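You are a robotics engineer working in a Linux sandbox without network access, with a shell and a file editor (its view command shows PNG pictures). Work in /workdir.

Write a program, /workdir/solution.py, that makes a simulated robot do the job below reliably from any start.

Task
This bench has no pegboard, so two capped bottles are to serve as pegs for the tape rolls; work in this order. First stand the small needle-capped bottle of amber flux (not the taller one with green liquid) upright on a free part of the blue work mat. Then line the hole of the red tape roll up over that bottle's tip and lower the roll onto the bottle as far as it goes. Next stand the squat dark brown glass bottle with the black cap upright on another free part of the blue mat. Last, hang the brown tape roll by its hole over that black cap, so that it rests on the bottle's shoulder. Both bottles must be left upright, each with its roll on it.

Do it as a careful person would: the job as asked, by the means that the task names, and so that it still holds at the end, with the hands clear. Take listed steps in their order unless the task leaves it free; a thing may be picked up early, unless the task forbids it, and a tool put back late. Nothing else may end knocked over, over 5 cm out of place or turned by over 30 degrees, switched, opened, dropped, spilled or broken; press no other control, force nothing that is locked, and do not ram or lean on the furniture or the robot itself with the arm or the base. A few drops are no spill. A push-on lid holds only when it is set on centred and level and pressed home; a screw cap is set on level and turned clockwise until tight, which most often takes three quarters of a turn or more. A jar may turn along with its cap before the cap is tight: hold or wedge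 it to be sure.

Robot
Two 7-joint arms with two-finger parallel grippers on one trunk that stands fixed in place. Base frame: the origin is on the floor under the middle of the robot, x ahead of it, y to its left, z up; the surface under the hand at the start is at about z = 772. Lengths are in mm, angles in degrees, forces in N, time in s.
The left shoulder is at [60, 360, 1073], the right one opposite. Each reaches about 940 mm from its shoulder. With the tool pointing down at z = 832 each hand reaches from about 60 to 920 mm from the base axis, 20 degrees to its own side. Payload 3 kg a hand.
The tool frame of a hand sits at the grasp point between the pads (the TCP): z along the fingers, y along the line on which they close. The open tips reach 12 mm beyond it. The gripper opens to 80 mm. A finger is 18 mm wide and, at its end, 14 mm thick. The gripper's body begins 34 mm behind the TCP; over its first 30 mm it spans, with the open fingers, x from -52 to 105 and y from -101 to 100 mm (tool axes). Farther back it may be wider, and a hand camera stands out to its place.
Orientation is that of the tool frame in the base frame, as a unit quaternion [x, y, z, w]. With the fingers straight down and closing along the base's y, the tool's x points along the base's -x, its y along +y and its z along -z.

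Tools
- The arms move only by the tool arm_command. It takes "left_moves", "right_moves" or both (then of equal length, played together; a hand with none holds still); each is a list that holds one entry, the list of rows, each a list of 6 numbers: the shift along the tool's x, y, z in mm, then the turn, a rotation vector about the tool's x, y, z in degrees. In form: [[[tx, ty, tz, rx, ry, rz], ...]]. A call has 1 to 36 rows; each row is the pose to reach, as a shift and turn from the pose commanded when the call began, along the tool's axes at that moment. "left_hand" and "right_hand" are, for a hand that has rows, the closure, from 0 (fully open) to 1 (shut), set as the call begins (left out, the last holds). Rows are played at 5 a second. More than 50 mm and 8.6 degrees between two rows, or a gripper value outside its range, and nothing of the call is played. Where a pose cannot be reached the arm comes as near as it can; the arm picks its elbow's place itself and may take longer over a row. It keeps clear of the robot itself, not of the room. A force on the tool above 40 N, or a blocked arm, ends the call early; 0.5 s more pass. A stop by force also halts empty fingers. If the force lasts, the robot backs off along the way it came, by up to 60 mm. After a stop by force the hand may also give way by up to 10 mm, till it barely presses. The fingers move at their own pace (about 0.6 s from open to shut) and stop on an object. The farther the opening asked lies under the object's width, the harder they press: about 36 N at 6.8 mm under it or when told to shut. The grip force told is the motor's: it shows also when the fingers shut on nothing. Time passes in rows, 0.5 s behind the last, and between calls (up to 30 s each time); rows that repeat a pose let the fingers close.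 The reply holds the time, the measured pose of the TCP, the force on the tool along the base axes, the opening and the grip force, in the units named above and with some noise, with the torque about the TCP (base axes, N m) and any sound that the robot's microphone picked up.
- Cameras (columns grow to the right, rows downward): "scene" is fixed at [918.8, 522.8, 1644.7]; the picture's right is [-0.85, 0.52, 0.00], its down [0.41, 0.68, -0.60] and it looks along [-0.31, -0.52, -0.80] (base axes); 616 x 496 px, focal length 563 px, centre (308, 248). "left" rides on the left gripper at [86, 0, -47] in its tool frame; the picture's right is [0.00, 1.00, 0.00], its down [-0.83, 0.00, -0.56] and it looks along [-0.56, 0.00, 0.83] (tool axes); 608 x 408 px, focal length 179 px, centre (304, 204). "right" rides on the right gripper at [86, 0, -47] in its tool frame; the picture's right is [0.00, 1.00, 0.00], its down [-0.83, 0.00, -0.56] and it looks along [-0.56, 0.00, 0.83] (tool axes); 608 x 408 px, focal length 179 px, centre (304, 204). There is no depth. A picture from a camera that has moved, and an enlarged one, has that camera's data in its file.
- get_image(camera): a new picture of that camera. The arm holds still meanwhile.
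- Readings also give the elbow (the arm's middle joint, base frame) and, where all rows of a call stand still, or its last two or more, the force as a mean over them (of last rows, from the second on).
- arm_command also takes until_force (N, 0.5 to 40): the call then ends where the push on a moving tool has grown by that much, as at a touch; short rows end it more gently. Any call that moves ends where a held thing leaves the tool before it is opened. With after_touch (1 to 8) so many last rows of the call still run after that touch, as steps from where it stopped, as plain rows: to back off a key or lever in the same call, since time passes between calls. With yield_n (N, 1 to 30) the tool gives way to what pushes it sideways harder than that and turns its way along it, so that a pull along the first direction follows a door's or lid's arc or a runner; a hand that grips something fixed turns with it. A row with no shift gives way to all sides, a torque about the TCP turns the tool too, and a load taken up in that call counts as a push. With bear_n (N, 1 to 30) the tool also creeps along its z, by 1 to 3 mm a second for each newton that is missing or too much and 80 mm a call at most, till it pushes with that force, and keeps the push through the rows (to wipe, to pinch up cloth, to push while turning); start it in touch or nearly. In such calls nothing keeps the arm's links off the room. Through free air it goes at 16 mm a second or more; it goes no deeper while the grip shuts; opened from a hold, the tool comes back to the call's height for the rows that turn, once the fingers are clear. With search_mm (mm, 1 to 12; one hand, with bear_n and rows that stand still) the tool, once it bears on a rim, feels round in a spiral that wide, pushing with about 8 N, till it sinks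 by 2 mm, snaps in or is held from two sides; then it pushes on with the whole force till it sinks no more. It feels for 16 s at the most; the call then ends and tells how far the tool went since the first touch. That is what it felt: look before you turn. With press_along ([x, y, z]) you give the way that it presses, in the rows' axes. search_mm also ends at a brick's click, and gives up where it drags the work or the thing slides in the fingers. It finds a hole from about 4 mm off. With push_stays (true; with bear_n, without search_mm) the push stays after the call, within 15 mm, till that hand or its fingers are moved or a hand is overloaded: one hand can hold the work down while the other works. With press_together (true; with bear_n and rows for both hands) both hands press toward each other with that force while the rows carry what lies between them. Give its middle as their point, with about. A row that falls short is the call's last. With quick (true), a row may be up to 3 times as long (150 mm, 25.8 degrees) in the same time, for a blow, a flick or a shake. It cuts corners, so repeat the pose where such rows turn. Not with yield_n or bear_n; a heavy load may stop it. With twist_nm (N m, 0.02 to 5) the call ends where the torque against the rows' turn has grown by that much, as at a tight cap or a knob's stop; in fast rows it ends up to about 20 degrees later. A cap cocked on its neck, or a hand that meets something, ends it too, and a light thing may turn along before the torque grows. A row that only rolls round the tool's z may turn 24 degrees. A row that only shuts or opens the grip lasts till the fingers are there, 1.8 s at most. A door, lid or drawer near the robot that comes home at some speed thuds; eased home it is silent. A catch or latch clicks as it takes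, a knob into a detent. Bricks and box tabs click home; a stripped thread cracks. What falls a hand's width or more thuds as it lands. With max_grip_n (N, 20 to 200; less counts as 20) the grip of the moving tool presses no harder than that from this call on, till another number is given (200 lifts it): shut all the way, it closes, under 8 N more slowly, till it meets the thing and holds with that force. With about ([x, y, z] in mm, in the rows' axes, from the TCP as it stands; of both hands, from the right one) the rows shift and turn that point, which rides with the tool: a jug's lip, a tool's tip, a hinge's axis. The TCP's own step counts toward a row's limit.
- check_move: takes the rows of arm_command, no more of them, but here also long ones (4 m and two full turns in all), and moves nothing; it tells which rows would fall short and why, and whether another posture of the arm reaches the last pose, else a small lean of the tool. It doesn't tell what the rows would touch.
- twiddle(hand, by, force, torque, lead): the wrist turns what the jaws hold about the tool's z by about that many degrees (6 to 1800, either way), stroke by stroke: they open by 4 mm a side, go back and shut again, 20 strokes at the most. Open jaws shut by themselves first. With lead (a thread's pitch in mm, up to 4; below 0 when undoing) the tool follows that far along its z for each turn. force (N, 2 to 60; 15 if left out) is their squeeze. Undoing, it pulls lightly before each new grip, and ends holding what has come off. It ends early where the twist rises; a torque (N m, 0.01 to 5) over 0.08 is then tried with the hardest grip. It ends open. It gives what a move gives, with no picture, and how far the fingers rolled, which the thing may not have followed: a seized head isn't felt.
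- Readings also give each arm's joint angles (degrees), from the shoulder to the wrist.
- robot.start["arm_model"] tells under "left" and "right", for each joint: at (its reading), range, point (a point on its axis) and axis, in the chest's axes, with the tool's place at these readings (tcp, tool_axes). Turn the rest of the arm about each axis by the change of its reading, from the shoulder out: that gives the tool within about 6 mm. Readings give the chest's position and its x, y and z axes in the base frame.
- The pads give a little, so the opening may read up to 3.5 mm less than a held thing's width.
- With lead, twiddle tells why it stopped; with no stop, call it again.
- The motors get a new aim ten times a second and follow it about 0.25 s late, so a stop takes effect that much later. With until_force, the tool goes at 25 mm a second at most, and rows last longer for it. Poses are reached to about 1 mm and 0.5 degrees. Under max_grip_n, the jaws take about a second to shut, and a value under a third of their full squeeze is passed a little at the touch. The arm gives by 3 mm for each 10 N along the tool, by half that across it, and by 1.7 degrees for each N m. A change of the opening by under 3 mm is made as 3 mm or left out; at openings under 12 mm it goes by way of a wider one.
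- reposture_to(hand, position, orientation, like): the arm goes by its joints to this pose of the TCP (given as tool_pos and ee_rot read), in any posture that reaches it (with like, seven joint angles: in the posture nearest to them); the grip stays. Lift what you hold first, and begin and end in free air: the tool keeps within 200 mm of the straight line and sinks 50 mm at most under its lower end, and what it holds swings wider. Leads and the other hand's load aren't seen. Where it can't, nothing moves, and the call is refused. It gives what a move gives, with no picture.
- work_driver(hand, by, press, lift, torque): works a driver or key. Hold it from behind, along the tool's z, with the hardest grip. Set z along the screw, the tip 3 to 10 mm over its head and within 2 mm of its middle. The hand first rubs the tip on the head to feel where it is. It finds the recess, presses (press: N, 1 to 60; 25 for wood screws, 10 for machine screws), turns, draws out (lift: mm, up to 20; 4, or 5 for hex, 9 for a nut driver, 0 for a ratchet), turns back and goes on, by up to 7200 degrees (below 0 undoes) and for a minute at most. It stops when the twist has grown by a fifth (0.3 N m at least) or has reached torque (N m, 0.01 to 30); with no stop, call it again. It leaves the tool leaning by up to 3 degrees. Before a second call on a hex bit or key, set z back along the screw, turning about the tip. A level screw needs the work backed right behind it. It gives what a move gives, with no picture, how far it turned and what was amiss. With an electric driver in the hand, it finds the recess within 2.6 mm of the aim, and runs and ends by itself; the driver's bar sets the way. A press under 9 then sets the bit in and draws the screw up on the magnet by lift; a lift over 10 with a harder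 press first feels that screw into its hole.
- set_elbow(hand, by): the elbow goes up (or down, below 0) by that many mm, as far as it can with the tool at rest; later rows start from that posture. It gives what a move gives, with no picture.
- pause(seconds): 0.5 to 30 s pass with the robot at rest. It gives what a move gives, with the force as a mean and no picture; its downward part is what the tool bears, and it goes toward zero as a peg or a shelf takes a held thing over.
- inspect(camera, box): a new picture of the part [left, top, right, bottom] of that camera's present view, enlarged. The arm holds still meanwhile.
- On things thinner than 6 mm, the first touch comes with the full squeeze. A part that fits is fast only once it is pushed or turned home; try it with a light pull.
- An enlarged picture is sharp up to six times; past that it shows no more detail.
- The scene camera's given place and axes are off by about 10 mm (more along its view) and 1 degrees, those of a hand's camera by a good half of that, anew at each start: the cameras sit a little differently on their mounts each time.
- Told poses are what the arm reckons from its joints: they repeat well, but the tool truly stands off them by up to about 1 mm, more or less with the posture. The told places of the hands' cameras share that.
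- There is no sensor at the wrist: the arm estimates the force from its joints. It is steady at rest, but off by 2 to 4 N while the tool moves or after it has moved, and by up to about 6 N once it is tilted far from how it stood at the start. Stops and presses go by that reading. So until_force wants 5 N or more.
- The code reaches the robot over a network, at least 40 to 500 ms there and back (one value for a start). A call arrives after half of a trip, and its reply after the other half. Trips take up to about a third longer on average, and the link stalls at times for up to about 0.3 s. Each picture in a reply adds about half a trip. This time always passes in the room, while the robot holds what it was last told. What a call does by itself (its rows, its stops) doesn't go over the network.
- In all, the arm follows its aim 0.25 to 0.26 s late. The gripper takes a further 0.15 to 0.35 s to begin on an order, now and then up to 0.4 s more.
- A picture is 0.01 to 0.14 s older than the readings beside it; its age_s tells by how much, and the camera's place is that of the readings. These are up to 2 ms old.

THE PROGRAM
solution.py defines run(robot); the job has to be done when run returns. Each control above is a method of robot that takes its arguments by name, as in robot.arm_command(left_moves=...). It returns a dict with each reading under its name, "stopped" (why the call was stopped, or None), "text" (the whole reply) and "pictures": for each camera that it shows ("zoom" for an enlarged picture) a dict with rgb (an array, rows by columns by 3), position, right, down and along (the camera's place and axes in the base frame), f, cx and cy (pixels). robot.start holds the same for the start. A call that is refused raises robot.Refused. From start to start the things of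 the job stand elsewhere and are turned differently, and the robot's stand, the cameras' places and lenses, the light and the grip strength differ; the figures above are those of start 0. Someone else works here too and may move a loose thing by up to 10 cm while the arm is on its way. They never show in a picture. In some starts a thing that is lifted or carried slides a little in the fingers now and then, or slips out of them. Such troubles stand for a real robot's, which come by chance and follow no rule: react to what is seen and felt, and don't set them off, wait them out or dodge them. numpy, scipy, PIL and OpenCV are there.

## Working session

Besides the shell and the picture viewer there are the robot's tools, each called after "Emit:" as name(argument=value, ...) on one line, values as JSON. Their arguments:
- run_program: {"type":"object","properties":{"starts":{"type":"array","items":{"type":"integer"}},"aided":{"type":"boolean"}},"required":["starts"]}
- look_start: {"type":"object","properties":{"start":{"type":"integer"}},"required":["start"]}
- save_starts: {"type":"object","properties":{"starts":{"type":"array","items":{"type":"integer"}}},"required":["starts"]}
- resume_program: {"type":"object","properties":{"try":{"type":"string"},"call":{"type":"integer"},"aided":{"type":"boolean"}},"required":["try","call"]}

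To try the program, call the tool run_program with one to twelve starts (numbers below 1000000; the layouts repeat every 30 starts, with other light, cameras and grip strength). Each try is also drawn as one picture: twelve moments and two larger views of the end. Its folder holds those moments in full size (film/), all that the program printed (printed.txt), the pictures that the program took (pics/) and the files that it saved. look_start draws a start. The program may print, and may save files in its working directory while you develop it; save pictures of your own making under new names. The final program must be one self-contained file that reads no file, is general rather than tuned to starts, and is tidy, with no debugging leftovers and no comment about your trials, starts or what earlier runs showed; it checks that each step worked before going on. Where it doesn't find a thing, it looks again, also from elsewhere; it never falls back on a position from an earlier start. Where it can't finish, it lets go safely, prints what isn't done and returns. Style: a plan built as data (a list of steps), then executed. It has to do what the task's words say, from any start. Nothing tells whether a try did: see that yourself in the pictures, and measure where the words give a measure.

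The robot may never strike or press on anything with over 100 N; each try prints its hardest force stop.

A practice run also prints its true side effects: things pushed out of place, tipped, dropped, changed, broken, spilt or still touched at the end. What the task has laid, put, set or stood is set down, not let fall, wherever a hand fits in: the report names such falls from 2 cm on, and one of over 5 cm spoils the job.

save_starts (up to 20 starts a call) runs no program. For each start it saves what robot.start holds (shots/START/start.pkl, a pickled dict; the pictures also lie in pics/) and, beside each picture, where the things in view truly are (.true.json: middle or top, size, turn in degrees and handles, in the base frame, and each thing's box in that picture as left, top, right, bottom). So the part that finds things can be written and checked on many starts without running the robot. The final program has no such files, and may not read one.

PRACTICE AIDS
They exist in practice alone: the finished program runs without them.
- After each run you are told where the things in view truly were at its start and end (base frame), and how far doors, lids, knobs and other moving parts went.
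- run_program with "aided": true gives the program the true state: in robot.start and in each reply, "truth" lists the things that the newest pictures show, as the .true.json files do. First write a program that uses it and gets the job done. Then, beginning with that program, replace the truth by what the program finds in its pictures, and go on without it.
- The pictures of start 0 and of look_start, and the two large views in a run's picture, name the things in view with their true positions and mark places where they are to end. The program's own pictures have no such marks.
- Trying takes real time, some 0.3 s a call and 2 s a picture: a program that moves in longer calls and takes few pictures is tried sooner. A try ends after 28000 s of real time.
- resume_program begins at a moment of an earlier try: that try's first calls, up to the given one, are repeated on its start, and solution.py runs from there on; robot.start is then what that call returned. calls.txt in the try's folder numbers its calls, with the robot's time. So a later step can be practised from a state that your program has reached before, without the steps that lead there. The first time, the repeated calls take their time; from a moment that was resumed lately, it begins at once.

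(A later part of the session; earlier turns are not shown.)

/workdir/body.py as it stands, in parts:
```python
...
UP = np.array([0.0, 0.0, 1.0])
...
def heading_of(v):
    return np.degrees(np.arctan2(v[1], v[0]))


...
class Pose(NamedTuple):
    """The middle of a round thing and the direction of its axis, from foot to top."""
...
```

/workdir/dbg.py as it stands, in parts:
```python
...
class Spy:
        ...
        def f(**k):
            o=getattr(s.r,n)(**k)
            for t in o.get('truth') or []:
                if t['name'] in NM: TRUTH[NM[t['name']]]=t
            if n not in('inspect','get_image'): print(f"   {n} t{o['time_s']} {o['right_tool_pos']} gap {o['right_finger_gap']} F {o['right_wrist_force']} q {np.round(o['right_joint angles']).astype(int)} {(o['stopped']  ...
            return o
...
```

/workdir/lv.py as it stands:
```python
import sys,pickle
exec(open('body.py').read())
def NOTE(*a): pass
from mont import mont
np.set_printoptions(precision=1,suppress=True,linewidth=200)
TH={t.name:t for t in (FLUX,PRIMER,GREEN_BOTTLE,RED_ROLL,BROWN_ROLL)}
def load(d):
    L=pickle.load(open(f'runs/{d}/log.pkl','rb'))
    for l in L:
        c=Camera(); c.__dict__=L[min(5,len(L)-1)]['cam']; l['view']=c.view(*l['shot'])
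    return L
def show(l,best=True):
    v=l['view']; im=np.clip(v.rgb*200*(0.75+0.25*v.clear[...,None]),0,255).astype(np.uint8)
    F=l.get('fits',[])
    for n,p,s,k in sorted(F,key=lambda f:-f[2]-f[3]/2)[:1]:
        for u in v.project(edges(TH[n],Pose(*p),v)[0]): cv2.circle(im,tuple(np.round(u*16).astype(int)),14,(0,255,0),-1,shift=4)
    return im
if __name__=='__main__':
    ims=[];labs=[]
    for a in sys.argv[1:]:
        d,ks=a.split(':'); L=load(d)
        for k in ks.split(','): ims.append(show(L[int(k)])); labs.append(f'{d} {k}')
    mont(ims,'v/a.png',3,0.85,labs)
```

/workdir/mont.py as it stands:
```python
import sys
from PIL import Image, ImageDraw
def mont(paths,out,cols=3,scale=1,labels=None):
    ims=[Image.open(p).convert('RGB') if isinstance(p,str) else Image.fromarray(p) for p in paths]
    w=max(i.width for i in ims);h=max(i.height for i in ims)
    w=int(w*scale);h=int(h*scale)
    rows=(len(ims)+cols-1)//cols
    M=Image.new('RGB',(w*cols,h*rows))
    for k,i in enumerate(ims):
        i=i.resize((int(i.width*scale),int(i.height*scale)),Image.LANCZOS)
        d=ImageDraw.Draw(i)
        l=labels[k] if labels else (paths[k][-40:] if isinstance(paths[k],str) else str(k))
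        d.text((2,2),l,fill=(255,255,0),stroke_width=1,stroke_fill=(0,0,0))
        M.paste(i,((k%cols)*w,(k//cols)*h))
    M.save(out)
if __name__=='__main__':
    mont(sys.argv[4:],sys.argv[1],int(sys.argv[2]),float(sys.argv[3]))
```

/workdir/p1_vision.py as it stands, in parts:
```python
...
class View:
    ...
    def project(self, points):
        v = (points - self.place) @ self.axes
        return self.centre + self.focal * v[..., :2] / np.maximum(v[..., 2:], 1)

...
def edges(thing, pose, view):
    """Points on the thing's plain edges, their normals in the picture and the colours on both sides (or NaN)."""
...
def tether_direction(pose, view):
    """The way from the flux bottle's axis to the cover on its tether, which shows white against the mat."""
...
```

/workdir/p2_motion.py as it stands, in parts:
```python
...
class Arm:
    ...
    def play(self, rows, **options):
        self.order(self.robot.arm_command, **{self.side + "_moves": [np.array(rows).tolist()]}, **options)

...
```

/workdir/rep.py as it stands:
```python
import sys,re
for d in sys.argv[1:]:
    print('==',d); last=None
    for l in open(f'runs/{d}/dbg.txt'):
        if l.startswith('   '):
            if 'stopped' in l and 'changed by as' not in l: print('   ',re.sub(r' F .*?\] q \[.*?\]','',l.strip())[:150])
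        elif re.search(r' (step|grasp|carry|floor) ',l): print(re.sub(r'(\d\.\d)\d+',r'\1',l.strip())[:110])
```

Emit:
run_program(starts=[10,11,12,13,14,15], aided=true)

```text
start 10: the program ran to its end; ended at 187 s after 106 calls; force stops 0; side effects: none; picture: runs/022_start10/film.png
truly, at the start (base frame, mm): flux bottle middle [882.0, -40.0, 786.0], turned -115.0 degrees; silicone work mat middle [700.0, 150.0, 763.0], turned -90.0 degrees; double sided tape roll middle [365.0, 77.0, 769.0], turned -29.0 degrees; primer bottle middle [410.0, -150.0, 775.0], turned -90.0 degrees; heat tape roll middle [315.0, -83.0, 772.0], turned -130.0 degrees; bottle cap middle [410.0, -150.0, 790.0], turned -90.0 degrees; computer mouse middle [655.0, -227.0, 792.0], turned 4.0 degrees; scroll wheel middle [679.0, -226.0, 800.0], turned to 0.0 degrees (shut 0.0, open 360.0); left mouse button middle [682.0, -239.0, 797.0], slid to -0.0 (shut 0.0, open 1.0); right mouse button middle [680.0, -213.0, 797.0], slid to -0.0 (shut 0.0, open 1.0); magnet pin middle [722.0, 147.0, 776.0], turned -86.0 degrees; mouse pad middle [748.0, -254.0, 774.0], turned -89.0 degrees; magnet pin middle [761.0, 175.0, 776.0], turned -86.0 degrees; phone mainboard middle [761.0, 148.0, 776.0], turned -86.0 degrees; magnet pin middle [759.0, 121.0, 776.0], turned -86.0 degrees; tweezer leg middle [713.0, 74.0, 767.0], turned to -0.0 degrees (shut 0.0, open 5.0)
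truly, at the end (base frame, mm): flux bottle middle [640.0, 212.0, 787.0], turned -145.0 degrees; silicone work mat middle [700.0, 150.0, 763.0], turned -90.0 degrees; double sided tape roll middle [638.0, 212.0, 772.0], turned 60.0 degrees; primer bottle middle [633.0, 87.0, 778.0], turned -38.0 degrees; heat tape roll middle [634.0, 87.0, 795.0], turned -94.0 degrees; bottle cap middle [633.0, 87.0, 793.0], turned -38.0 degrees; needle cap middle [637.0, 210.0, 814.0], turned -145.0 degrees; opening card middle [680.0, 16.0, 764.0], turned -20.0 degrees; tweezer leg middle [713.0, 74.0, 767.0], turned to -0.0 degrees (shut 0.0, open 5.0); tweezers middle [709.0, 67.0, 767.0], turned -159.0 degrees; magnet pin middle [722.0, 147.0, 776.0], turned -86.0 degrees; magnet pin middle [759.0, 121.0, 776.0], turned -86.0 degrees; phone mainboard middle [761.0, 148.0, 776.0], turned -86.0 degrees; magnet pin middle [761.0, 175.0, 776.0], turned -86.0 degrees; magnet pin middle [788.0, 123.0, 776.0], turned -86.0 degrees; wiping tissue middle [788.0, 43.0, 775.0], its own corners [[762.0, 86.0, 776.0], [748.0, 22.0, 772.0], [810.0, -3.0, 772.0], [832.0, 62.0, 769.0]], 86% lying open
truly, parts that move: scroll wheel turns from 0 (shut) to 360 (open) degrees: 0 at the start, 0 to 0 on the way, 0 at the end; left mouse button slides from 0 (shut) to 1 (open) mm: -0 at the start, -0 to -0 on the way, -0 at the end; right mouse button slides from 0 (shut) to 1 (open) mm: -0 at the start, -0 to -0 on the way, -0 at the end; tweezer leg turns from 0 (shut) to 5 (open) degrees: -0 at the start, -0 to -0 on the way, -0 at the end; remover rod turns from 0 (shut) to 360 (open) degrees: 0 at the start, 0 to 0 on the way, 0 at the end; pgdn key slides from 0 (shut) to 2 (open) mm: -0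 at the start, -0 to -0 on the way, -0 at the end; pgup key slides from 0 (shut) to 2 (open) mm: -0 at the start, -0 to -0 on the way, -0 at the end; right key slides from 0 (shut) to 2 (open) mm: -0 at the start, -0 to -0 on the way, -0 at the end
0 32, w 32, 0.7 23, w 1, 118 down [-1.1  0.8  1.1]
180 down [0.3 0.2 1.2]
pics 36 real 682 [('flux bo', [640.0, 212.0, 787.0], 0), ('red rol', [638.0, 212.0, 772.0], 0), ('brown b', [633.0, 87.0, 778.0], 0), ('brown r', [634.0, 87.0, 795.0], 3)]

start 11: the program ran to its end; ended at 183 s after 106 calls; force stops 0; side effects: none; picture: runs/022_start11/film.png
truly, at the start (base frame, mm): flux bottle middle [882.0, -40.0, 786.0], turned -115.0 degrees; silicone work mat middle [700.0, 150.0, 763.0], turned -90.0 degrees; double sided tape roll middle [506.0, 102.0, 769.0], turned 27.0 degrees; primer bottle middle [410.0, -150.0, 775.0], turned -90.0 degrees; heat tape roll middle [444.0, -35.0, 772.0], turned -59.0 degrees; magnet pin middle [722.0, 147.0, 776.0], turned -86.0 degrees; left mouse button middle [682.0, -239.0, 797.0], slid to -0.0 (shut 0.0, open 1.0); computer mouse middle [655.0, -227.0, 792.0], turned 4.0 degrees; magnet pin middle [761.0, 175.0, 776.0], turned -86.0 degrees; right mouse button middle [680.0, -213.0, 797.0], slid to -0.0 (shut 0.0, open 1.0); phone mainboard middle [761.0, 148.0, 776.0], turned -86.0 degrees; magnet pin middle [759.0, 121.0, 776.0], turned -86.0 degrees; tweezer leg middle [713.0, 74.0, 767.0], turned to -0.0 degrees (shut 0.0, open 5.0); tweezers middle [709.0, 68.0, 767.0], turned -159.0 degrees; magnet pin middle [799.0, 159.0, 776.0], turned -86.0 degrees; magnet pin middle [788.0, 123.0, 776.0], turned -86.0 degrees
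truly, at the end (base frame, mm): flux bottle middle [624.0, 212.0, 787.0], turned -138.0 degrees; silicone work mat middle [700.0, 150.0, 763.0], turned -90.0 degrees; double sided tape roll middle [623.0, 210.0, 772.0], turned 72.0 degrees; primer bottle middle [640.0, 87.0, 778.0], turned -39.0 degrees; heat tape roll middle [641.0, 89.0, 793.0], turned -63.0 degrees; needle cap middle [622.0, 210.0, 814.0], turned -138.0 degrees; bottle cap middle [640.0, 87.0, 793.0], turned -39.0 degrees; hot air hose middle [652.0, 410.0, 787.0]; magnet pin middle [722.0, 147.0, 776.0], turned -86.0 degrees; magnet pin middle [761.0, 175.0, 776.0], turned -86.0 degrees; tweezer leg middle [713.0, 74.0, 767.0], turned to -0.0 degrees (shut 0.0, open 5.0); phone mainboard middle [761.0, 148.0, 776.0], turned -86.0 degrees; tweezers middle [709.0, 68.0, 767.0], turned -159.0 degrees; magnet pin middle [759.0, 121.0, 776.0], turned -86.0 degrees; small bracket middle [777.0, 321.0, 764.0], turned -98.0 degrees; opening card middle [680.0, 16.0, 764.0], turned -20.0 degrees
truly, parts that move: left mouse button slides from 0 (shut) to 1 (open) mm: -0 at the start, -0 to -0 on the way, -0 at the end; right mouse button slides from 0 (shut) to 1 (open) mm: -0 at the start, -0 to -0 on the way, -0 at the end; tweezer leg turns from 0 (shut) to 5 (open) degrees: -0 at the start, -0 to -0 on the way, -0 at the end; remover rod turns from 0 (shut) to 360 (open) degrees: 0 at the start, 0 to 0 on the way, 0 at the end; pgdn key slides from 0 (shut) to 2 (open) mm: -0 at the start, -0 to -0 on the way, -0 at the end; pgup key slides from 0 (shut) to 2 (open) mm: -0 at the start, -0 to -0 on the way, -0 at the end; right key slides from 0 (shut) to 2 (open) mm: -0 at the start, -0 to -0 on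 the way, -0 at the end; rshift key slides from 0 (shut) to 2 (open) mm: -0 at the start, -0 to -0 on the way, -0 at the end
0 23, w 8, 109 down [ 0.2 -0.1  2.3]
168 down [-0.   0.6  1.8]
pics 38 real 636 [('flux bo', [624.0, 212.0, 787.0], 0), ('red rol', [623.0, 210.0, 772.0], 0), ('brown b', [640.0, 87.0, 778.0], 0), ('brown r', [641.0, 89.0, 793.0], 8)]

start 12: the program ran to its end; ended at 239 s after 116 calls; force stops 0; side effects: none; picture: runs/022_start12/film.png
truly, at the start (base frame, mm): flux bottle middle [882.0, 10.0, 786.0], turned -115.0 degrees; silicone work mat middle [700.0, 200.0, 763.0], turned -90.0 degrees; double sided tape roll middle [474.0, 207.0, 769.0], turned 156.0 degrees; primer bottle middle [410.0, -100.0, 775.0], turned -90.0 degrees; heat tape roll middle [502.0, -8.0, 772.0], turned -6.0 degrees; left mouse button middle [682.0, -189.0, 797.0], slid to -0.0 (shut 0.0, open 1.0); computer mouse middle [655.0, -177.0, 792.0], turned 4.0 degrees; right mouse button middle [680.0, -163.0, 797.0], slid to -0.0 (shut 0.0, open 1.0); bottle cap middle [410.0, -100.0, 790.0], turned -90.0 degrees; mouse pad middle [748.0, -204.0, 774.0], turned -89.0 degrees; magnet pin middle [722.0, 197.0, 776.0], turned -86.0 degrees; opening card middle [680.0, 66.0, 764.0], turned -20.0 degrees; tweezer leg middle [713.0, 124.0, 767.0], turned to -0.0 degrees (shut 0.0, open 5.0); tweezers middle [709.0, 117.0, 767.0], turned -159.0 degrees; glue remover middle [754.0, -74.0, 788.0], turned 9.0 degrees; magnet pin middle [761.0, 225.0, 776.0], turned -86.0 degrees
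truly, at the end (base frame, mm): flux bottle middle [622.0, 260.0, 787.0], turned -130.0 degrees; silicone work mat middle [700.0, 200.0, 763.0], turned -90.0 degrees; double sided tape roll middle [621.0, 258.0, 772.0], turned 165.0 degrees; primer bottle middle [625.0, 133.0, 778.0], turned -52.0 degrees; heat tape roll middle [625.0, 133.0, 794.0], turned 12.0 degrees; bottle cap middle [625.0, 133.0, 793.0], turned -52.0 degrees; needle cap middle [620.0, 257.0, 814.0], turned -130.0 degrees; opening card middle [680.0, 66.0, 764.0], turned -20.0 degrees; tweezer leg middle [713.0, 124.0, 767.0], turned to -0.0 degrees (shut 0.0, open 5.0); tweezers middle [709.0, 117.0, 767.0], turned -159.0 degrees; magnet pin middle [722.0, 197.0, 776.0], turned -86.0 degrees; magnet pin middle [759.0, 171.0, 776.0], turned -86.0 degrees; phone mainboard middle [761.0, 198.0, 776.0], turned -86.0 degrees; magnet pin middle [761.0, 225.0, 776.0], turned -86.0 degrees; toothbrush middle [746.0, 9.0, 772.0], turned -4.0 degrees; magnet pin middle [788.0, 173.0, 776.0], turned -86.0 degrees
truly, parts that move: left mouse button slides from 0 (shut) to 1 (open) mm: -0 at the start, -0 to -0 on the way, -0 at the end; right mouse button slides from 0 (shut) to 1 (open) mm: -0 at the start, -0 to -0 on the way, -0 at the end; tweezer leg turns from 0 (shut) to 5 (open) degrees: -0 at the start, -0 to -0 on the way, -0 at the end; scroll wheel turns from 0 (shut) to 360 (open) degrees: 0 at the start, 0 to 0 on the way, 0 at the end; remover rod turns from 0 (shut) to 360 (open) degrees: 0 at the start, 0 to 0 on the way, 0 at the end; pgdn key slides from 0 (shut) to 2 (open) mm: -0 at the start, -0 to -0 on the way, -0 at the end; pgup key slides from 0 (shut) to 2 (open) mm: -0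 at the start, -0 to -0 on the way, -0 at the end; right key slides from 0 (shut) to 2 (open) mm: -0 at the start, -0 to -0 on the way, -0 at the end
0 24, w 8, 125 down [ 0.3 -0.2 -1.7]
hang the brown roll on the brown bottle: stopped in row 2 (right hand): the held thing left the tool; the commanded pose is now the measured one
228 down [-0.4  0.2 -0.7]
pics 41 real 743 [('flux bo', [622.0, 260.0, 787.0], 0), ('red rol', [621.0, 258.0, 772.0], 0), ('brown b', [625.0, 133.0, 778.0], 0), ('brown r', [625.0, 133.0, 794.0], 0)]

start 13: the program ran to its end; ended at 255 s after 152 calls; force stops 0; side effects: none; picture: runs/022_start13/film.png
truly, at the start (base frame, mm): flux bottle middle [882.0, 10.0, 786.0], turned -115.0 degrees; silicone work mat middle [700.0, 200.0, 763.0], turned -90.0 degrees; double sided tape roll middle [399.0, 119.0, 769.0], turned -8.0 degrees; primer bottle middle [410.0, -100.0, 775.0], turned -90.0 degrees; heat tape roll middle [303.0, 61.0, 772.0], turned -75.0 degrees; bottle cap middle [410.0, -100.0, 790.0], turned -90.0 degrees; computer mouse middle [655.0, -177.0, 792.0], turned 4.0 degrees; scroll wheel middle [679.0, -176.0, 800.0], turned to 0.0 degrees (shut 0.0, open 360.0); left mouse button middle [682.0, -189.0, 797.0], slid to -0.0 (shut 0.0, open 1.0); right mouse button middle [680.0, -163.0, 797.0], slid to -0.0 (shut 0.0, open 1.0); mouse pad middle [748.0, -204.0, 774.0], turned -89.0 degrees; glue remover middle [754.0, -74.0, 788.0], turned 9.0 degrees; phone back cover middle [803.0, -177.0, 781.0], turned -94.0 degrees; magnet pin middle [722.0, 197.0, 776.0], turned -86.0 degrees; opening card middle [680.0, 66.0, 764.0], turned -20.0 degrees; tweezer leg middle [713.0, 124.0, 767.0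], turned to -0.0 degrees (shut 0.0, open 5.0)
truly, at the end (base frame, mm): flux bottle middle [625.0, 262.0, 787.0], turned -139.0 degrees; silicone work mat middle [700.0, 200.0, 763.0], turned -90.0 degrees; double sided tape roll middle [625.0, 261.0, 772.0], turned 75.0 degrees; primer bottle middle [637.0, 136.0, 778.0], turned -56.0 degrees; heat tape roll middle [636.0, 136.0, 795.0], turned 68.0 degrees; bottle cap middle [637.0, 136.0, 793.0], turned -56.0 degrees; needle cap middle [622.0, 260.0, 814.0], turned -139.0 degrees; opening card middle [680.0, 66.0, 764.0], turned -20.0 degrees; tweezer leg middle [713.0, 124.0, 767.0], turned to -0.0 degrees (shut 0.0, open 5.0); tweezers middle [709.0, 117.0, 767.0], turned -159.0 degrees; magnet pin middle [722.0, 197.0, 776.0], turned -85.0 degrees; magnet pin middle [759.0, 170.0, 776.0], turned -85.0 degrees; phone mainboard middle [761.0, 198.0, 776.0], turned -85.0 degrees; magnet pin middle [760.0, 225.0, 776.0], turned -85.0 degrees; magnet pin middle [788.0, 173.0, 776.0], turned -85.0 degrees; wiping tissue middle [788.0, 92.0, 775.0], its own corners [[762.0, 135.0, 776.0], [748.0, 72.0, 772.0], [810.0, 47.0, 772.0], [832.0, 112.0, 769.0]], 85% lying open
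truly, parts that move: scroll wheel turns from 0 (shut) to 360 (open) degrees: 0 at the start, 0 to 0 on the way, 0 at the end; left mouse button slides from 0 (shut) to 1 (open) mm: -0 at the start, -0 to -0 on the way, -0 at the end; right mouse button slides from 0 (shut) to 1 (open) mm: -0 at the start, -0 to -0 on the way, -0 at the end; tweezer leg turns from 0 (shut) to 5 (open) degrees: -0 at the start, -0 to -0 on the way, -0 at the end; remover rod turns from 0 (shut) to 360 (open) degrees: 0 at the start, 0 to 0 on the way, 0 at the end; pgdn key slides from 0 (shut) to 2 (open) mm: -0 at the start, -0 to -0 on the way, -0 at the end; pgup key slides from 0 (shut) to 2 (open) mm: -0 at the start, -0 to -0 on the way, -0 at the end; right key slides from 0 (shut) to 2 (open) mm: -0 at the start, -0 to -0 on the way, -0 at the end
0 32, w 33, 0.7 33, w 33, -0.7 32, w 32, 1.4 33, w 33, -1.4 33, w 32, 0.35 33, w 32, -0.35 33, w 32, 1.05 33, w 33, -1.05 33, w 33, 2.1 33, w 32, 177 down [-1.  -1.8 32.5]
248 down [-0.1  0.3  0.3]
pics 44 real 1179 [('flux bo', [625.0, 262.0, 787.0], 0), ('red rol', [625.0, 261.0, 772.0], 0), ('brown b', [637.0, 136.0, 778.0], 0), ('brown r', [636.0, 136.0, 795.0], 1)]

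start 14: the program ran to its end; ended at 231 s after 122 calls; force stops 0; side effects: none; picture: runs/022_start14/film.png
truly, at the start (base frame, mm): flux bottle middle [882.0, -40.0, 786.0], turned -115.0 degrees; silicone work mat middle [700.0, 150.0, 763.0], turned -90.0 degrees; double sided tape roll middle [440.0, 71.0, 769.0], turned -152.0 degrees; primer bottle middle [410.0, -150.0, 775.0], turned -90.0 degrees; heat tape roll middle [341.0, 3.0, 772.0], turned -62.0 degrees; computer mouse middle [655.0, -227.0, 792.0], turned 4.0 degrees; right mouse button middle [680.0, -213.0, 797.0], slid to -0.0 (shut 0.0, open 1.0); left mouse button middle [682.0, -239.0, 797.0], slid to -0.0 (shut 0.0, open 1.0); bottle cap middle [410.0, -150.0, 790.0], turned -90.0 degrees; hot air hose middle [653.0, 409.0, 787.0]; mouse pad middle [748.0, -254.0, 774.0], turned -89.0 degrees; glue remover middle [754.0, -124.0, 788.0], turned 9.0 degrees; magnet pin middle [722.0, 147.0, 776.0], turned -86.0 degrees; magnet pin middle [761.0, 175.0, 776.0], turned -86.0 degrees; phone back cover middle [803.0, -227.0, 781.0], turned -94.0 degrees; precision screwdriver middle [740.0, -59.0, 772.0], turned -4.0 degrees
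truly, at the end (base frame, mm): flux bottle middle [642.0, 214.0, 787.0], turned -144.0 degrees; silicone work mat middle [700.0, 150.0, 763.0], turned -90.0 degrees; double sided tape roll middle [641.0, 214.0, 772.0], turned -81.0 degrees; primer bottle middle [632.0, 86.0, 778.0], turned -38.0 degrees; heat tape roll middle [633.0, 86.0, 795.0], turned -46.0 degrees; bottle cap middle [632.0, 86.0, 793.0], turned -38.0 degrees; needle cap middle [639.0, 212.0, 814.0], turned -144.0 degrees; opening card middle [680.0, 16.0, 764.0], turned -20.0 degrees; tweezer leg middle [713.0, 74.0, 767.0], turned to -0.0 degrees (shut 0.0, open 5.0); tweezers middle [709.0, 67.0, 767.0], turned -159.0 degrees; magnet pin middle [722.0, 147.0, 776.0], turned -85.0 degrees; magnet pin middle [759.0, 121.0, 776.0], turned -85.0 degrees; phone mainboard middle [761.0, 148.0, 776.0], turned -85.0 degrees; magnet pin middle [761.0, 175.0, 776.0], turned -85.0 degrees; magnet pin middle [788.0, 123.0, 776.0], turned -85.0 degrees; wiping tissue middle [788.0, 42.0, 775.0], its own corners [[762.0, 86.0, 776.0], [748.0, 22.0, 772.0], [810.0, -3.0, 772.0], [832.0, 62.0, 769.0]], 85% lying open
truly, parts that move: right mouse button slides from 0 (shut) to 1 (open) mm: -0 at the start, -0 to -0 on the way, -0 at the end; left mouse button slides from 0 (shut) to 1 (open) mm: -0 at the start, -0 to -0 on the way, -0 at the end; tweezer leg turns from 0 (shut) to 5 (open) degrees: -0 at the start, -0 to -0 on the way, -0 at the end; remover rod turns from 0 (shut) to 360 (open) degrees: 0 at the start, 0 to 0 on the way, 0 at the end; pgdn key slides from 0 (shut) to 2 (open) mm: -0 at the start, -0 to -0 on the way, -0 at the end; pgup key slides from 0 (shut) to 2 (open) mm: -0 at the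 start, -0 to -0 on the way, -0 at the end; right key slides from 0 (shut) to 2 (open) mm: -0 at the start, -0 to -0 on the way, -0 at the end; rshift key slides from 0 (shut) to 2 (open) mm: -0 at the start, -0 to -0 on the way, -0 at the end
0 28, w 29, w 28, w 28, w 28, w 29, w 29, w 29, w 28, w 29, w 29, 160 down [ 0.2  1.6 28.2]
224 down [-0.2 -0.3 -1.1]
pics 38 real 1070 [('flux bo', [642.0, 214.0, 787.0], 0), ('red rol', [641.0, 214.0, 772.0], 0), ('brown b', [632.0, 86.0, 778.0], 0), ('brown r', [633.0, 86.0, 795.0], 2)]

start 15: the program ran to its end; ended at 255 s after 121 calls; force stops 0; side effects: none; picture: runs/022_start15/film.png
truly, at the start (base frame, mm): flux bottle middle [882.0, -40.0, 786.0], turned -115.0 degrees; silicone work mat middle [700.0, 150.0, 763.0], turned -90.0 degrees; double sided tape roll middle [443.0, 183.0, 769.0], turned -169.0 degrees; primer bottle middle [410.0, -150.0, 775.0], turned -90.0 degrees; heat tape roll middle [351.0, -5.0, 772.0], turned 46.0 degrees; left mouse button middle [682.0, -239.0, 797.0], slid to -0.0 (shut 0.0, open 1.0); right mouse button middle [680.0, -213.0, 797.0], slid to -0.0 (shut 0.0, open 1.0); computer mouse middle [655.0, -227.0, 792.0], turned 4.0 degrees; mouse pad middle [748.0, -254.0, 774.0], turned -89.0 degrees; phone back cover middle [803.0, -227.0, 781.0], turned -94.0 degrees; iron cord middle [821.0, -397.0, 785.0]; glue remover middle [754.0, -124.0, 788.0], turned 9.0 degrees; solder mask syringe middle [860.0, -318.0, 784.0], turned 28.0 degrees; bottle cap middle [410.0, -150.0, 790.0], turned -90.0 degrees; bottle cap middle [912.0, -387.0, 832.0], turned -130.0 degrees; tweezers middle [893.0, -341.0, 775.0], turned -4.0 degrees
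truly, at the end (base frame, mm): flux bottle middle [642.0, 209.0, 787.0], turned -138.0 degrees; silicone work mat middle [700.0, 150.0, 763.0], turned -90.0 degrees; double sided tape roll middle [642.0, 210.0, 772.0], turned -104.0 degrees; primer bottle middle [623.0, 83.0, 778.0], turned -37.0 degrees; heat tape roll middle [623.0, 84.0, 794.0], turned 65.0 degrees; bottle cap middle [623.0, 83.0, 793.0], turned -37.0 degrees; needle cap middle [639.0, 206.0, 814.0], turned -138.0 degrees; opening card middle [680.0, 16.0, 764.0], turned -20.0 degrees; tweezer leg middle [713.0, 74.0, 767.0], turned to -0.0 degrees (shut 0.0, open 5.0); tweezers middle [709.0, 67.0, 767.0], turned -159.0 degrees; magnet pin middle [722.0, 147.0, 776.0], turned -86.0 degrees; magnet pin middle [759.0, 121.0, 776.0], turned -86.0 degrees; phone mainboard middle [761.0, 148.0, 776.0], turned -86.0 degrees; magnet pin middle [761.0, 175.0, 776.0], turned -86.0 degrees; magnet pin middle [788.0, 123.0, 776.0], turned -86.0 degrees; toothbrush middle [746.0, -41.0, 772.0], turned -4.0 degrees
truly, parts that move: left mouse button slides from 0 (shut) to 1 (open) mm: -0 at the start, -0 to -0 on the way, -0 at the end; right mouse button slides from 0 (shut) to 1 (open) mm: -0 at the start, -0 to -0 on the way, -0 at the end; tweezer leg turns from 0 (shut) to 5 (open) degrees: -0 at the start, -0 to -0 on the way, -0 at the end; remover rod turns from 0 (shut) to 360 (open) degrees: 0 at the start, 0 to 0 on the way, 0 at the end; pgdn key slides from 0 (shut) to 2 (open) mm: -0 at the start, -0 to -0 on the way, -0 at the end; pgup key slides from 0 (shut) to 2 (open) mm: -0 at the start, -0 to -0 on the way, -0 at the end; right key slides from 0 (shut) to 2 (open) mm: -0 at the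 start, -0 to -0 on the way, -0 at the end; rshift key slides from 0 (shut) to 2 (open) mm: -0 at the start, -0 to -0 on the way, -0 at the end
0 34, w 19, w 18, w 16, w 16, w 16, w 15, w 15, w 15, w 15, w 15, 176 down [ 2.9  1.8 14.6]
246 down [-0.   0.2  2.3]
pics 36 real 1233 [('flux bo', [642.0, 209.0, 787.0], 0), ('red rol', [642.0, 210.0, 772.0], 0), ('brown b', [623.0, 83.0, 778.0], 0), ('brown r', [623.0, 84.0, 794.0], 1)]
```

```bash
cd /workdir
c() { sed -E 's/ q \[[^]]*\]//; s/arm_command //; s/stopped in row ([0-9]+) \(right hand\): the force.*/TOUCH/; s/gap [0-9.]+ //' | cut -c1-110; }
for s in 14 15; do echo == $s; grep -m1 -B3 -A11 "thread" runs/022_start$s/dbg.txt | c; done
cat > tv8.py <<'E'
exec(open('lv.py').read().split("if __name__")[0])
for d in sys.argv[1:]:
    L=load(d); txt=open(f'runs/{d}/dbg.txt').read()
    import re
    k=int(re.search(r'\[(\d+)\] \S+ \S+ thread',txt).group(1))
    best=lambda l: Pose(*max(l['fits'],key=lambda f:f[2]+f[3]/2)[1])
    p,r=best(L[k-1]),best(L[k]); T=L[k]['truth']; w=tether_direction(p,L[k-1]['view'])
    e=(r.centre-T['red roll']['centre'])-(p.centre-T['flux bottle']['centre'])
    print(d,'tether',round(heading_of(w)),T['flux bottle']['yaw'],'relyaw',(T['red roll']['yaw']-T['flux bottle']['yaw'])%30,'peg tilt',round(p.tilt,1),'roll tilt',round(r.tilt,1),T['red roll']['tilt'],'rel err along/side',round(e@w,1),round(e@np.cross(UP,w),1),'heading',re.search(r'h(\S+) \S+ thread',txt).group(1))
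E
python3 tv8.py 020_start{3,4,5,7,8,9} 022_start1{0,1,2,3,4,5}
```

```text
== 14
   t99.7 [634.4, 208.8, 821.3] F [1.2, 0.2, 4.1]  
   t100.7 [634.2, 208.3, 816.8] F [0.7, 2.5, 3.1]  
   t103.6 [634.6, 208.8, 810.3] F [1.5, 2.2, 3.9] TOUCH
104 [17] h14 l40 thread 0 [ 0.5  0.2 28.3]
   t107.4 [633.3, 208.9, 810.6] F [0.9, 2.2, 3.7]  
107 [17] h15 l41 thread w [-0.8  0.3 28.6]
   t109.2 [634.7, 209.8, 810.2] F [1.8, -0.6, 1.9] TOUCH
   t113.0 [633.4, 209.0, 810.4] F [3.0, 1.8, 2.5]  
113 [17] h15 l41 thread w [-0.7  0.3 28.3]
   t114.8 [634.6, 209.7, 810.3] F [2.0, 2.5, 4.5] TOUCH
   t118.6 [633.9, 208.3, 810.4] F [2.4, 1.7, 6.6]  
119 [17] h15 l41 thread w [-0.2 -0.4 28.4]
   t120.3 [634.0, 209.6, 810.3] F [1.5, 0.9, 3.5] TOUCH
   t124.1 [634.2, 209.1, 810.5] F [1.8, 1.2, 2.7]  
124 [17] h14 l41 thread w [ 0.1  0.4 28.4]
== 15
   t114.0 [636.2, 208.8, 814.9] F [-1.2, -1.7, 0.5]  
   t115.2 [636.4, 208.5, 812.5] F [-1.3, -1.4, 1.4]  
   t117.4 [636.2, 209.5, 811.0] F [-0.3, -1.4, 1.6] TOUCH
117 [17] h14 l40 thread 0 [ 0.3  0.9 34.1]
   t121.4 [636.6, 209.1, 795.9] F [0.0, -1.5, 3.1]  
121 [17] h15 l40 thread w [ 0.8  0.4 19. ]
   t123.4 [636.6, 209.2, 794.9] F [0.1, -0.7, 1.5] TOUCH
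   t127.4 [636.3, 208.0, 795.0] F [1.6, -3.0, 5.7]  
127 [17] h15 l40 thread w [ 0.4 -0.7 18.1]
   t129.6 [638.3, 209.8, 792.9] F [-0.2, -2.2, 0.5] TOUCH
   t133.6 [638.5, 209.4, 792.6] F [-0.5, -1.2, 4.3]  
134 [17] h15 l41 thread w [ 2.7  0.8 15.8]
   t135.5 [638.7, 209.9, 792.6] F [-0.7, -1.8, 3.8] TOUCH
   t139.5 [638.5, 209.6, 792.6] F [-0.2, -2.5, 3.1]  
140 [17] h15 l41 thread w [ 2.7  0.9 15.8]
020_start3 tether -152 -156.0 relyaw 22.0 peg tilt 1.8 roll tilt 0.3 0 rel err along/side -0.3 1.6 heading -19
020_start4 tether -164 -169.0 relyaw 29.0 peg tilt 1.6 roll tilt 0.3 1 rel err along/side 0.2 1.2 heading -19
020_start5 tether -164 -169.0 relyaw 9.0 peg tilt 1.4 roll tilt 0.3 0 rel err along/side 0.5 1.0 heading -19
020_start7 tether -132 -136.0 relyaw 23.0 peg tilt 1.8 roll tilt 0.5 0 rel err along/side 0.3 1.3 heading 32
020_start8 tether -172 -173.0 relyaw 11.0 peg tilt 0.2 roll tilt 0.2 1 rel err along/side 0.4 0.3 heading -17
020_start9 tether -170 -172.0 relyaw 10.0 peg tilt 0.7 roll tilt 0.2 1 rel err along/side 1.0 1.2 heading -36
022_start10 tether -138 -139.0 relyaw 19.0 peg tilt 0.2 roll tilt 0.1 0 rel err along/side -0.6 -0.1 heading 14
022_start11 tether -134 -134.0 relyaw 25.0 peg tilt 0.3 roll tilt 0.6 0 rel err along/side 0.4 -0.5 heading 15
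022_start12 tether -132 -136.0 relyaw 1.0 peg tilt 1.3 roll tilt 0.2 0 rel err along/side -0.1 0.3 heading 17
022_start13 tether -120 -123.0 relyaw 18.0 peg tilt 1.5 roll tilt 0.1 0 rel err along/side -1.0 1.0 heading 18
022_start14 tether -134 -137.0 relyaw 27.0 peg tilt 1.2 roll tilt 0.2 0 rel err along/side -0.7 1.0 heading 14
022_start15 tether -132 -136.0 relyaw 2.0 peg tilt 2.2 roll tilt 0.1 0 rel err along/side -0.3 0.9 heading 14
```

```bash
cd /workdir && grep -h "floor" runs/022_start1?/dbg.txt | awk '{printf "%s ", $NF}' | sed -E 's/(\.[0-9])[0-9]+/\1/g'; echo; for s in 10 13 14 15; do grep -h "\[1[67]\] .* fit" runs/022_start$s/dbg.txt | cut -c1-120; done; python3 - <<'E'
exec(open('lv.py').read().split("if __name__")[0])
ims=[];labs=[]
for d in ('022_start10','022_start13','022_start15'):
    l=load(d)[16]; v=l['view']; n,p,s,k=l['fits'][0]; c=v.project(p[0]+12*UP).astype(int)
    im=np.clip(v.rgb*220,0,255).astype(np.uint8); x0,y0=np.maximum(c-[65,85],0)
    im=cv2.resize(im[y0:y0+170,x0:x0+130],None,fx=4,fy=4,interpolation=cv2.INTER_CUBIC)
    for u in v.project(edges(TH[n],Pose(*p),v)[0]): cv2.circle(im,tuple(np.round((u-[x0,y0]+0.5)*4-0.5).astype(int)),1,(0,255,0),-1)
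    ims.append(im); labs.append(d)
mont(ims,'v/a.png',3,1.0,labs)
E
```

```text
762.3 762.3 760.2 760.2 765.0 763.2 762.8 762.8 765.0 762.1 760.5 760.5 
96 [16] h15 l40 fit flux bottle [640.3 211.9 785.3] tilt 0.2 sup 0.82 like 0.81 err [-1.7 -0.1 -1.7] ttilt 0
98 [17] h15 l42 fit red roll [638.6 209.4 856.1] tilt 0.1 sup 0.96 like 0.90 err [-1.4  0.4  0.1] ttilt 0
94 [16] h18 l40 fit flux bottle [623.5 260.5 788.2] tilt 1.5 sup 0.74 like 0.79 err [-2.5 -0.5  1.2] ttilt 0
95 [17] h18 l40 fit red roll [621.9 257.8 862.5] tilt 0.1 sup 0.84 like 0.70 err [-1.1 -0.2  1.5] ttilt 0
93 [16] h15 l40 fit flux bottle [638.5 211.6 786.4] tilt 1.2 sup 0.74 like 0.80 err [-1.5  0.6 -0.6] ttilt 0
95 [17] h15 l40 fit red roll [637.7 209.3 862.9] tilt 0.2 sup 0.93 like 0.84 err [-0.3  0.3 -0.1] ttilt 0
105 [16] h15 l40 fit flux bottle [640.6 211.  788. ] tilt 2.2 sup 0.77 like 0.80 err [-0.4  0.   1. ] ttilt 0
108 [17] h15 l40 fit red roll [638.5 208.6 865.7] tilt 0.1 sup 0.89 like 0.72 err [ 0.5 -0.4  1.7] ttilt 0
```

View /workdir/v/a.png

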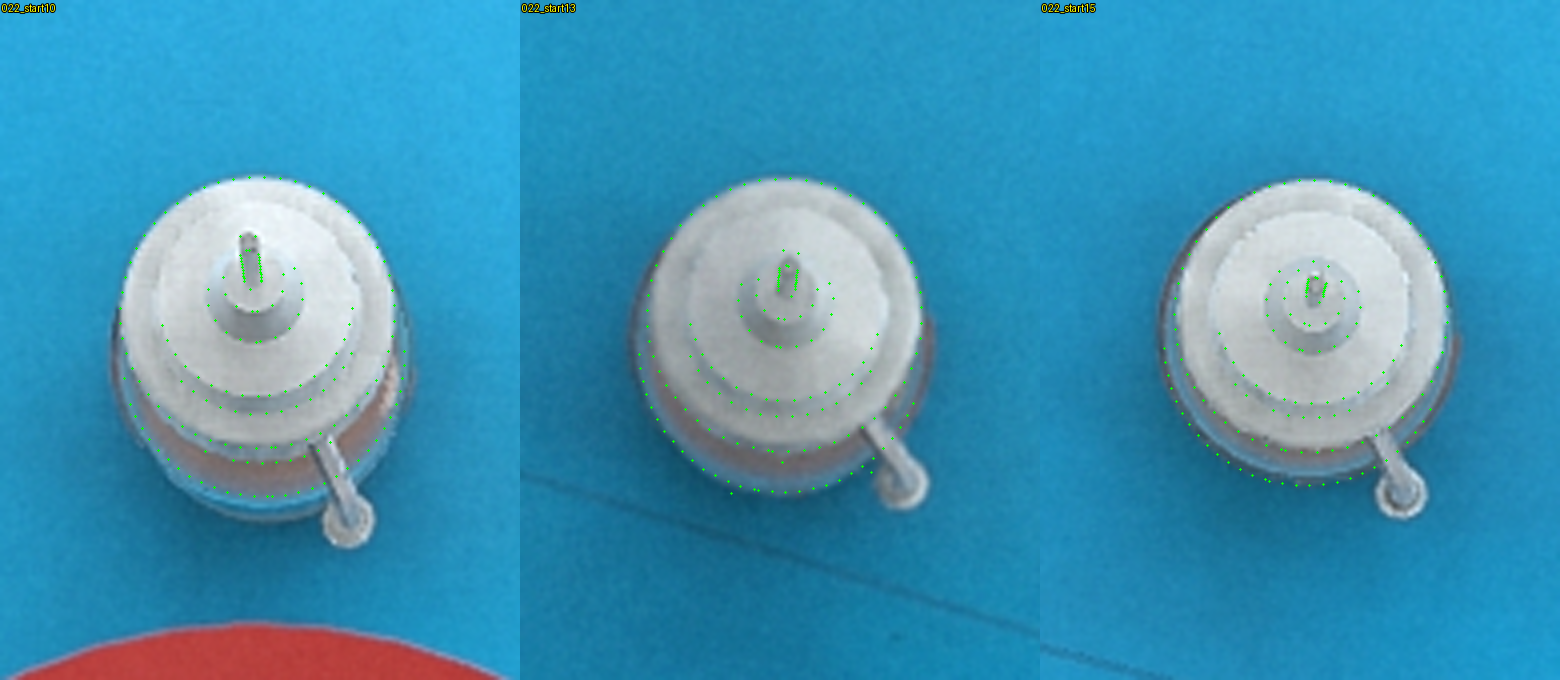

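```bash
cd /workdir && for s in 12 14; do grep -m1 -B12 "floor" runs/022_start$s/dbg.txt | sed -E 's/ q \[[^]]*\]//; s/arm_command //; s/stopped in row ([0-9]+) \(right hand\): the force.*/TOUCH/' | cut -c1-120 | grep -v bare; done
```

```text
64 [7] h9 l45 carry [624. 260. 765.] 1.5459494634547597 0 [575.9 257.7 842.1   2.7  44.4]
   t67.5 [878.5, 9.3, 871.5] gap 16.8 F [-0.6, -0.6, -0.4]  
   t71.8 [574.8, 257.9, 871.6] gap 16.8 F [1.5, -0.2, 2.4]  
72 [8] h3 l44 fit flux bottle [576.5 257.3 843.9] tilt 2.8 sup 0.65 like 0.18 err [-0.5 -0.7 -2.1] ttilt 2
72 [8] h3 l44 fit flux bottle [555.8 256.4 834. ] tilt 36.2 sup 0.25 like 0.57 err [-21.2  -1.6 -12. ] ttilt 2
72 [8] h3 l44 fit flux bottle [564.6 257.2 850.5] tilt 30.8 sup 0.28 like 0.50 err [-12.4  -0.8   4.5] ttilt 2
72 [8] h3 l44 fit flux bottle [562.6 257.6 849.6] tilt 36.0 sup 0.26 like 0.40 err [-14.4  -0.4   3.6] ttilt 2
   t75.4 [619.9, 259.2, 871.4] gap 16.8 F [-1.8, 0.6, -1.5]  
75 [10] h3 l44 fit flux bottle [621.7 258.7 844.3] tilt 2.7 sup 0.67 like 0.66 err [-0.3 -0.3 -1.7] ttilt 2
   t77.4 [622.2, 260.1, 871.7] gap 16.8 F [-0.4, -0.8, -1.1]  
   t79.6 [622.4, 259.9, 851.1] gap 16.8 F [0.8, 1.1, -0.6] TOUCH
80 [10] h3 l42 floor 765.0
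58 [7] h6 l45 carry [640. 212. 765.] 3.6313599289833345 0 [591.7 212.3 840.7  -0.4  44.5]
   t60.9 [878.4, -40.0, 869.7] gap 17.2 F [0.8, 2.7, 0.5]  
   t64.9 [592.7, 213.4, 869.7] gap 17.2 F [2.2, 0.0, 2.3]  
65 [8] h-0 l44 fit flux bottle [594.9 213.3 842.4] tilt 2.0 sup 0.61 like 0.20 err [-1.1  0.3 -3.6] ttilt 1
65 [8] h-0 l44 fit flux bottle [585.7 213.  838.4] tilt 20.1 sup 0.28 like 0.42 err [-10.3   0.   -7.6] ttilt 1
65 [8] h-0 l44 fit flux bottle [580.9 214.3 845.4] tilt 34.3 sup 0.21 like 0.42 err [-15.1   1.3  -0.6] ttilt 1
65 [8] h-0 l44 fit flux bottle [578.1 213.9 835.9] tilt 32.1 sup 0.24 like 0.47 err [-17.9   0.9 -10.1] ttilt 1
   t67.2 [637.6, 212.6, 869.6] gap 17.2 F [0.5, 0.0, 2.9]  
67 [10] h-0 l44 fit flux bottle [640.  212.4 843.4] tilt 1.8 sup 0.66 like 0.66 err [-1.   0.4 -2.6] ttilt 1
   t68.4 [639.8, 212.9, 869.5] gap 17.2 F [-0.6, 2.4, 2.1]  
   t71.0 [638.1, 211.9, 830.5] gap 17.2 F [1.5, 2.1, 3.3] TOUCH
71 [10] h-1 l43 floor 765.0
```

```bash
cd /workdir && grep -m1 -B1 -A4 "floor" runs/022_start12/dbg.txt | cut -c1-260; python3 - <<'E'
import re,glob
for d in sorted(glob.glob('runs/02[02]_*')):
    t=open(d+'/dbg.txt').read(); out=[]
    for m in re.finditer(r'\[[-\d.]+, [-\d.]+, ([\d.]+)\] gap ([\d.]+)[^\n]*changed by as',t):
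        z,g=float(m.group(1)),float(m.group(2))
        if not 45<g<48.5 or z>815: out.append((round(g),round(z)))
    print(d[5:],out)
E
```

```text
   arm_command t79.6 [622.4, 259.9, 851.1] gap 16.8 F [0.8, 1.1, -0.6] q [ 48  61   5  64 -60  40 -90] stopped in row 6 (right hand): the force on the tool changed by as much as was asked; the commanded pose now lies on the row's line, as far along as the tool
80 [10] h3 l42 floor 765.0
   arm_command t82.0 [622.3, 260.1, 851.4] gap 41.8 F [0.5, 1.0, -0.1] q [ 48  61   5  64 -60  40 -90]  
   arm_command t84.3 [575.8, 257.9, 903.2] gap 41.8 F [0.2, 1.1, 0.1] q [ 50  49   5  78 -61  41 -86]  
84 [11] h3 l42 fit flux bottle [623.9 259.  785.5] tilt 0.2 sup 0.77 like 0.84 err [ 0.9 -1.  -1.5] ttilt 0
84 [11] h3 l42 step hang the red roll on the flux bottle
020_start3 [(19, 812), (30, 780)]
020_start4 [(17, 813), (30, 780)]
020_start5 [(17, 813), (30, 780)]
020_start7 [(17, 813), (30, 779)]
020_start8 [(17, 812), (29, 781), (29, 780)]
020_start9 [(17, 815), (29, 782)]
022_start10 [(17, 812), (46, 816), (29, 779)]
022_start11 [(17, 812), (29, 778)]
022_start12 [(17, 851), (29, 781)]
022_start13 [(18, 814), (30, 780)]
022_start14 [(17, 830), (29, 778)]
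022_start15 [(17, 814), (29, 779)]
```

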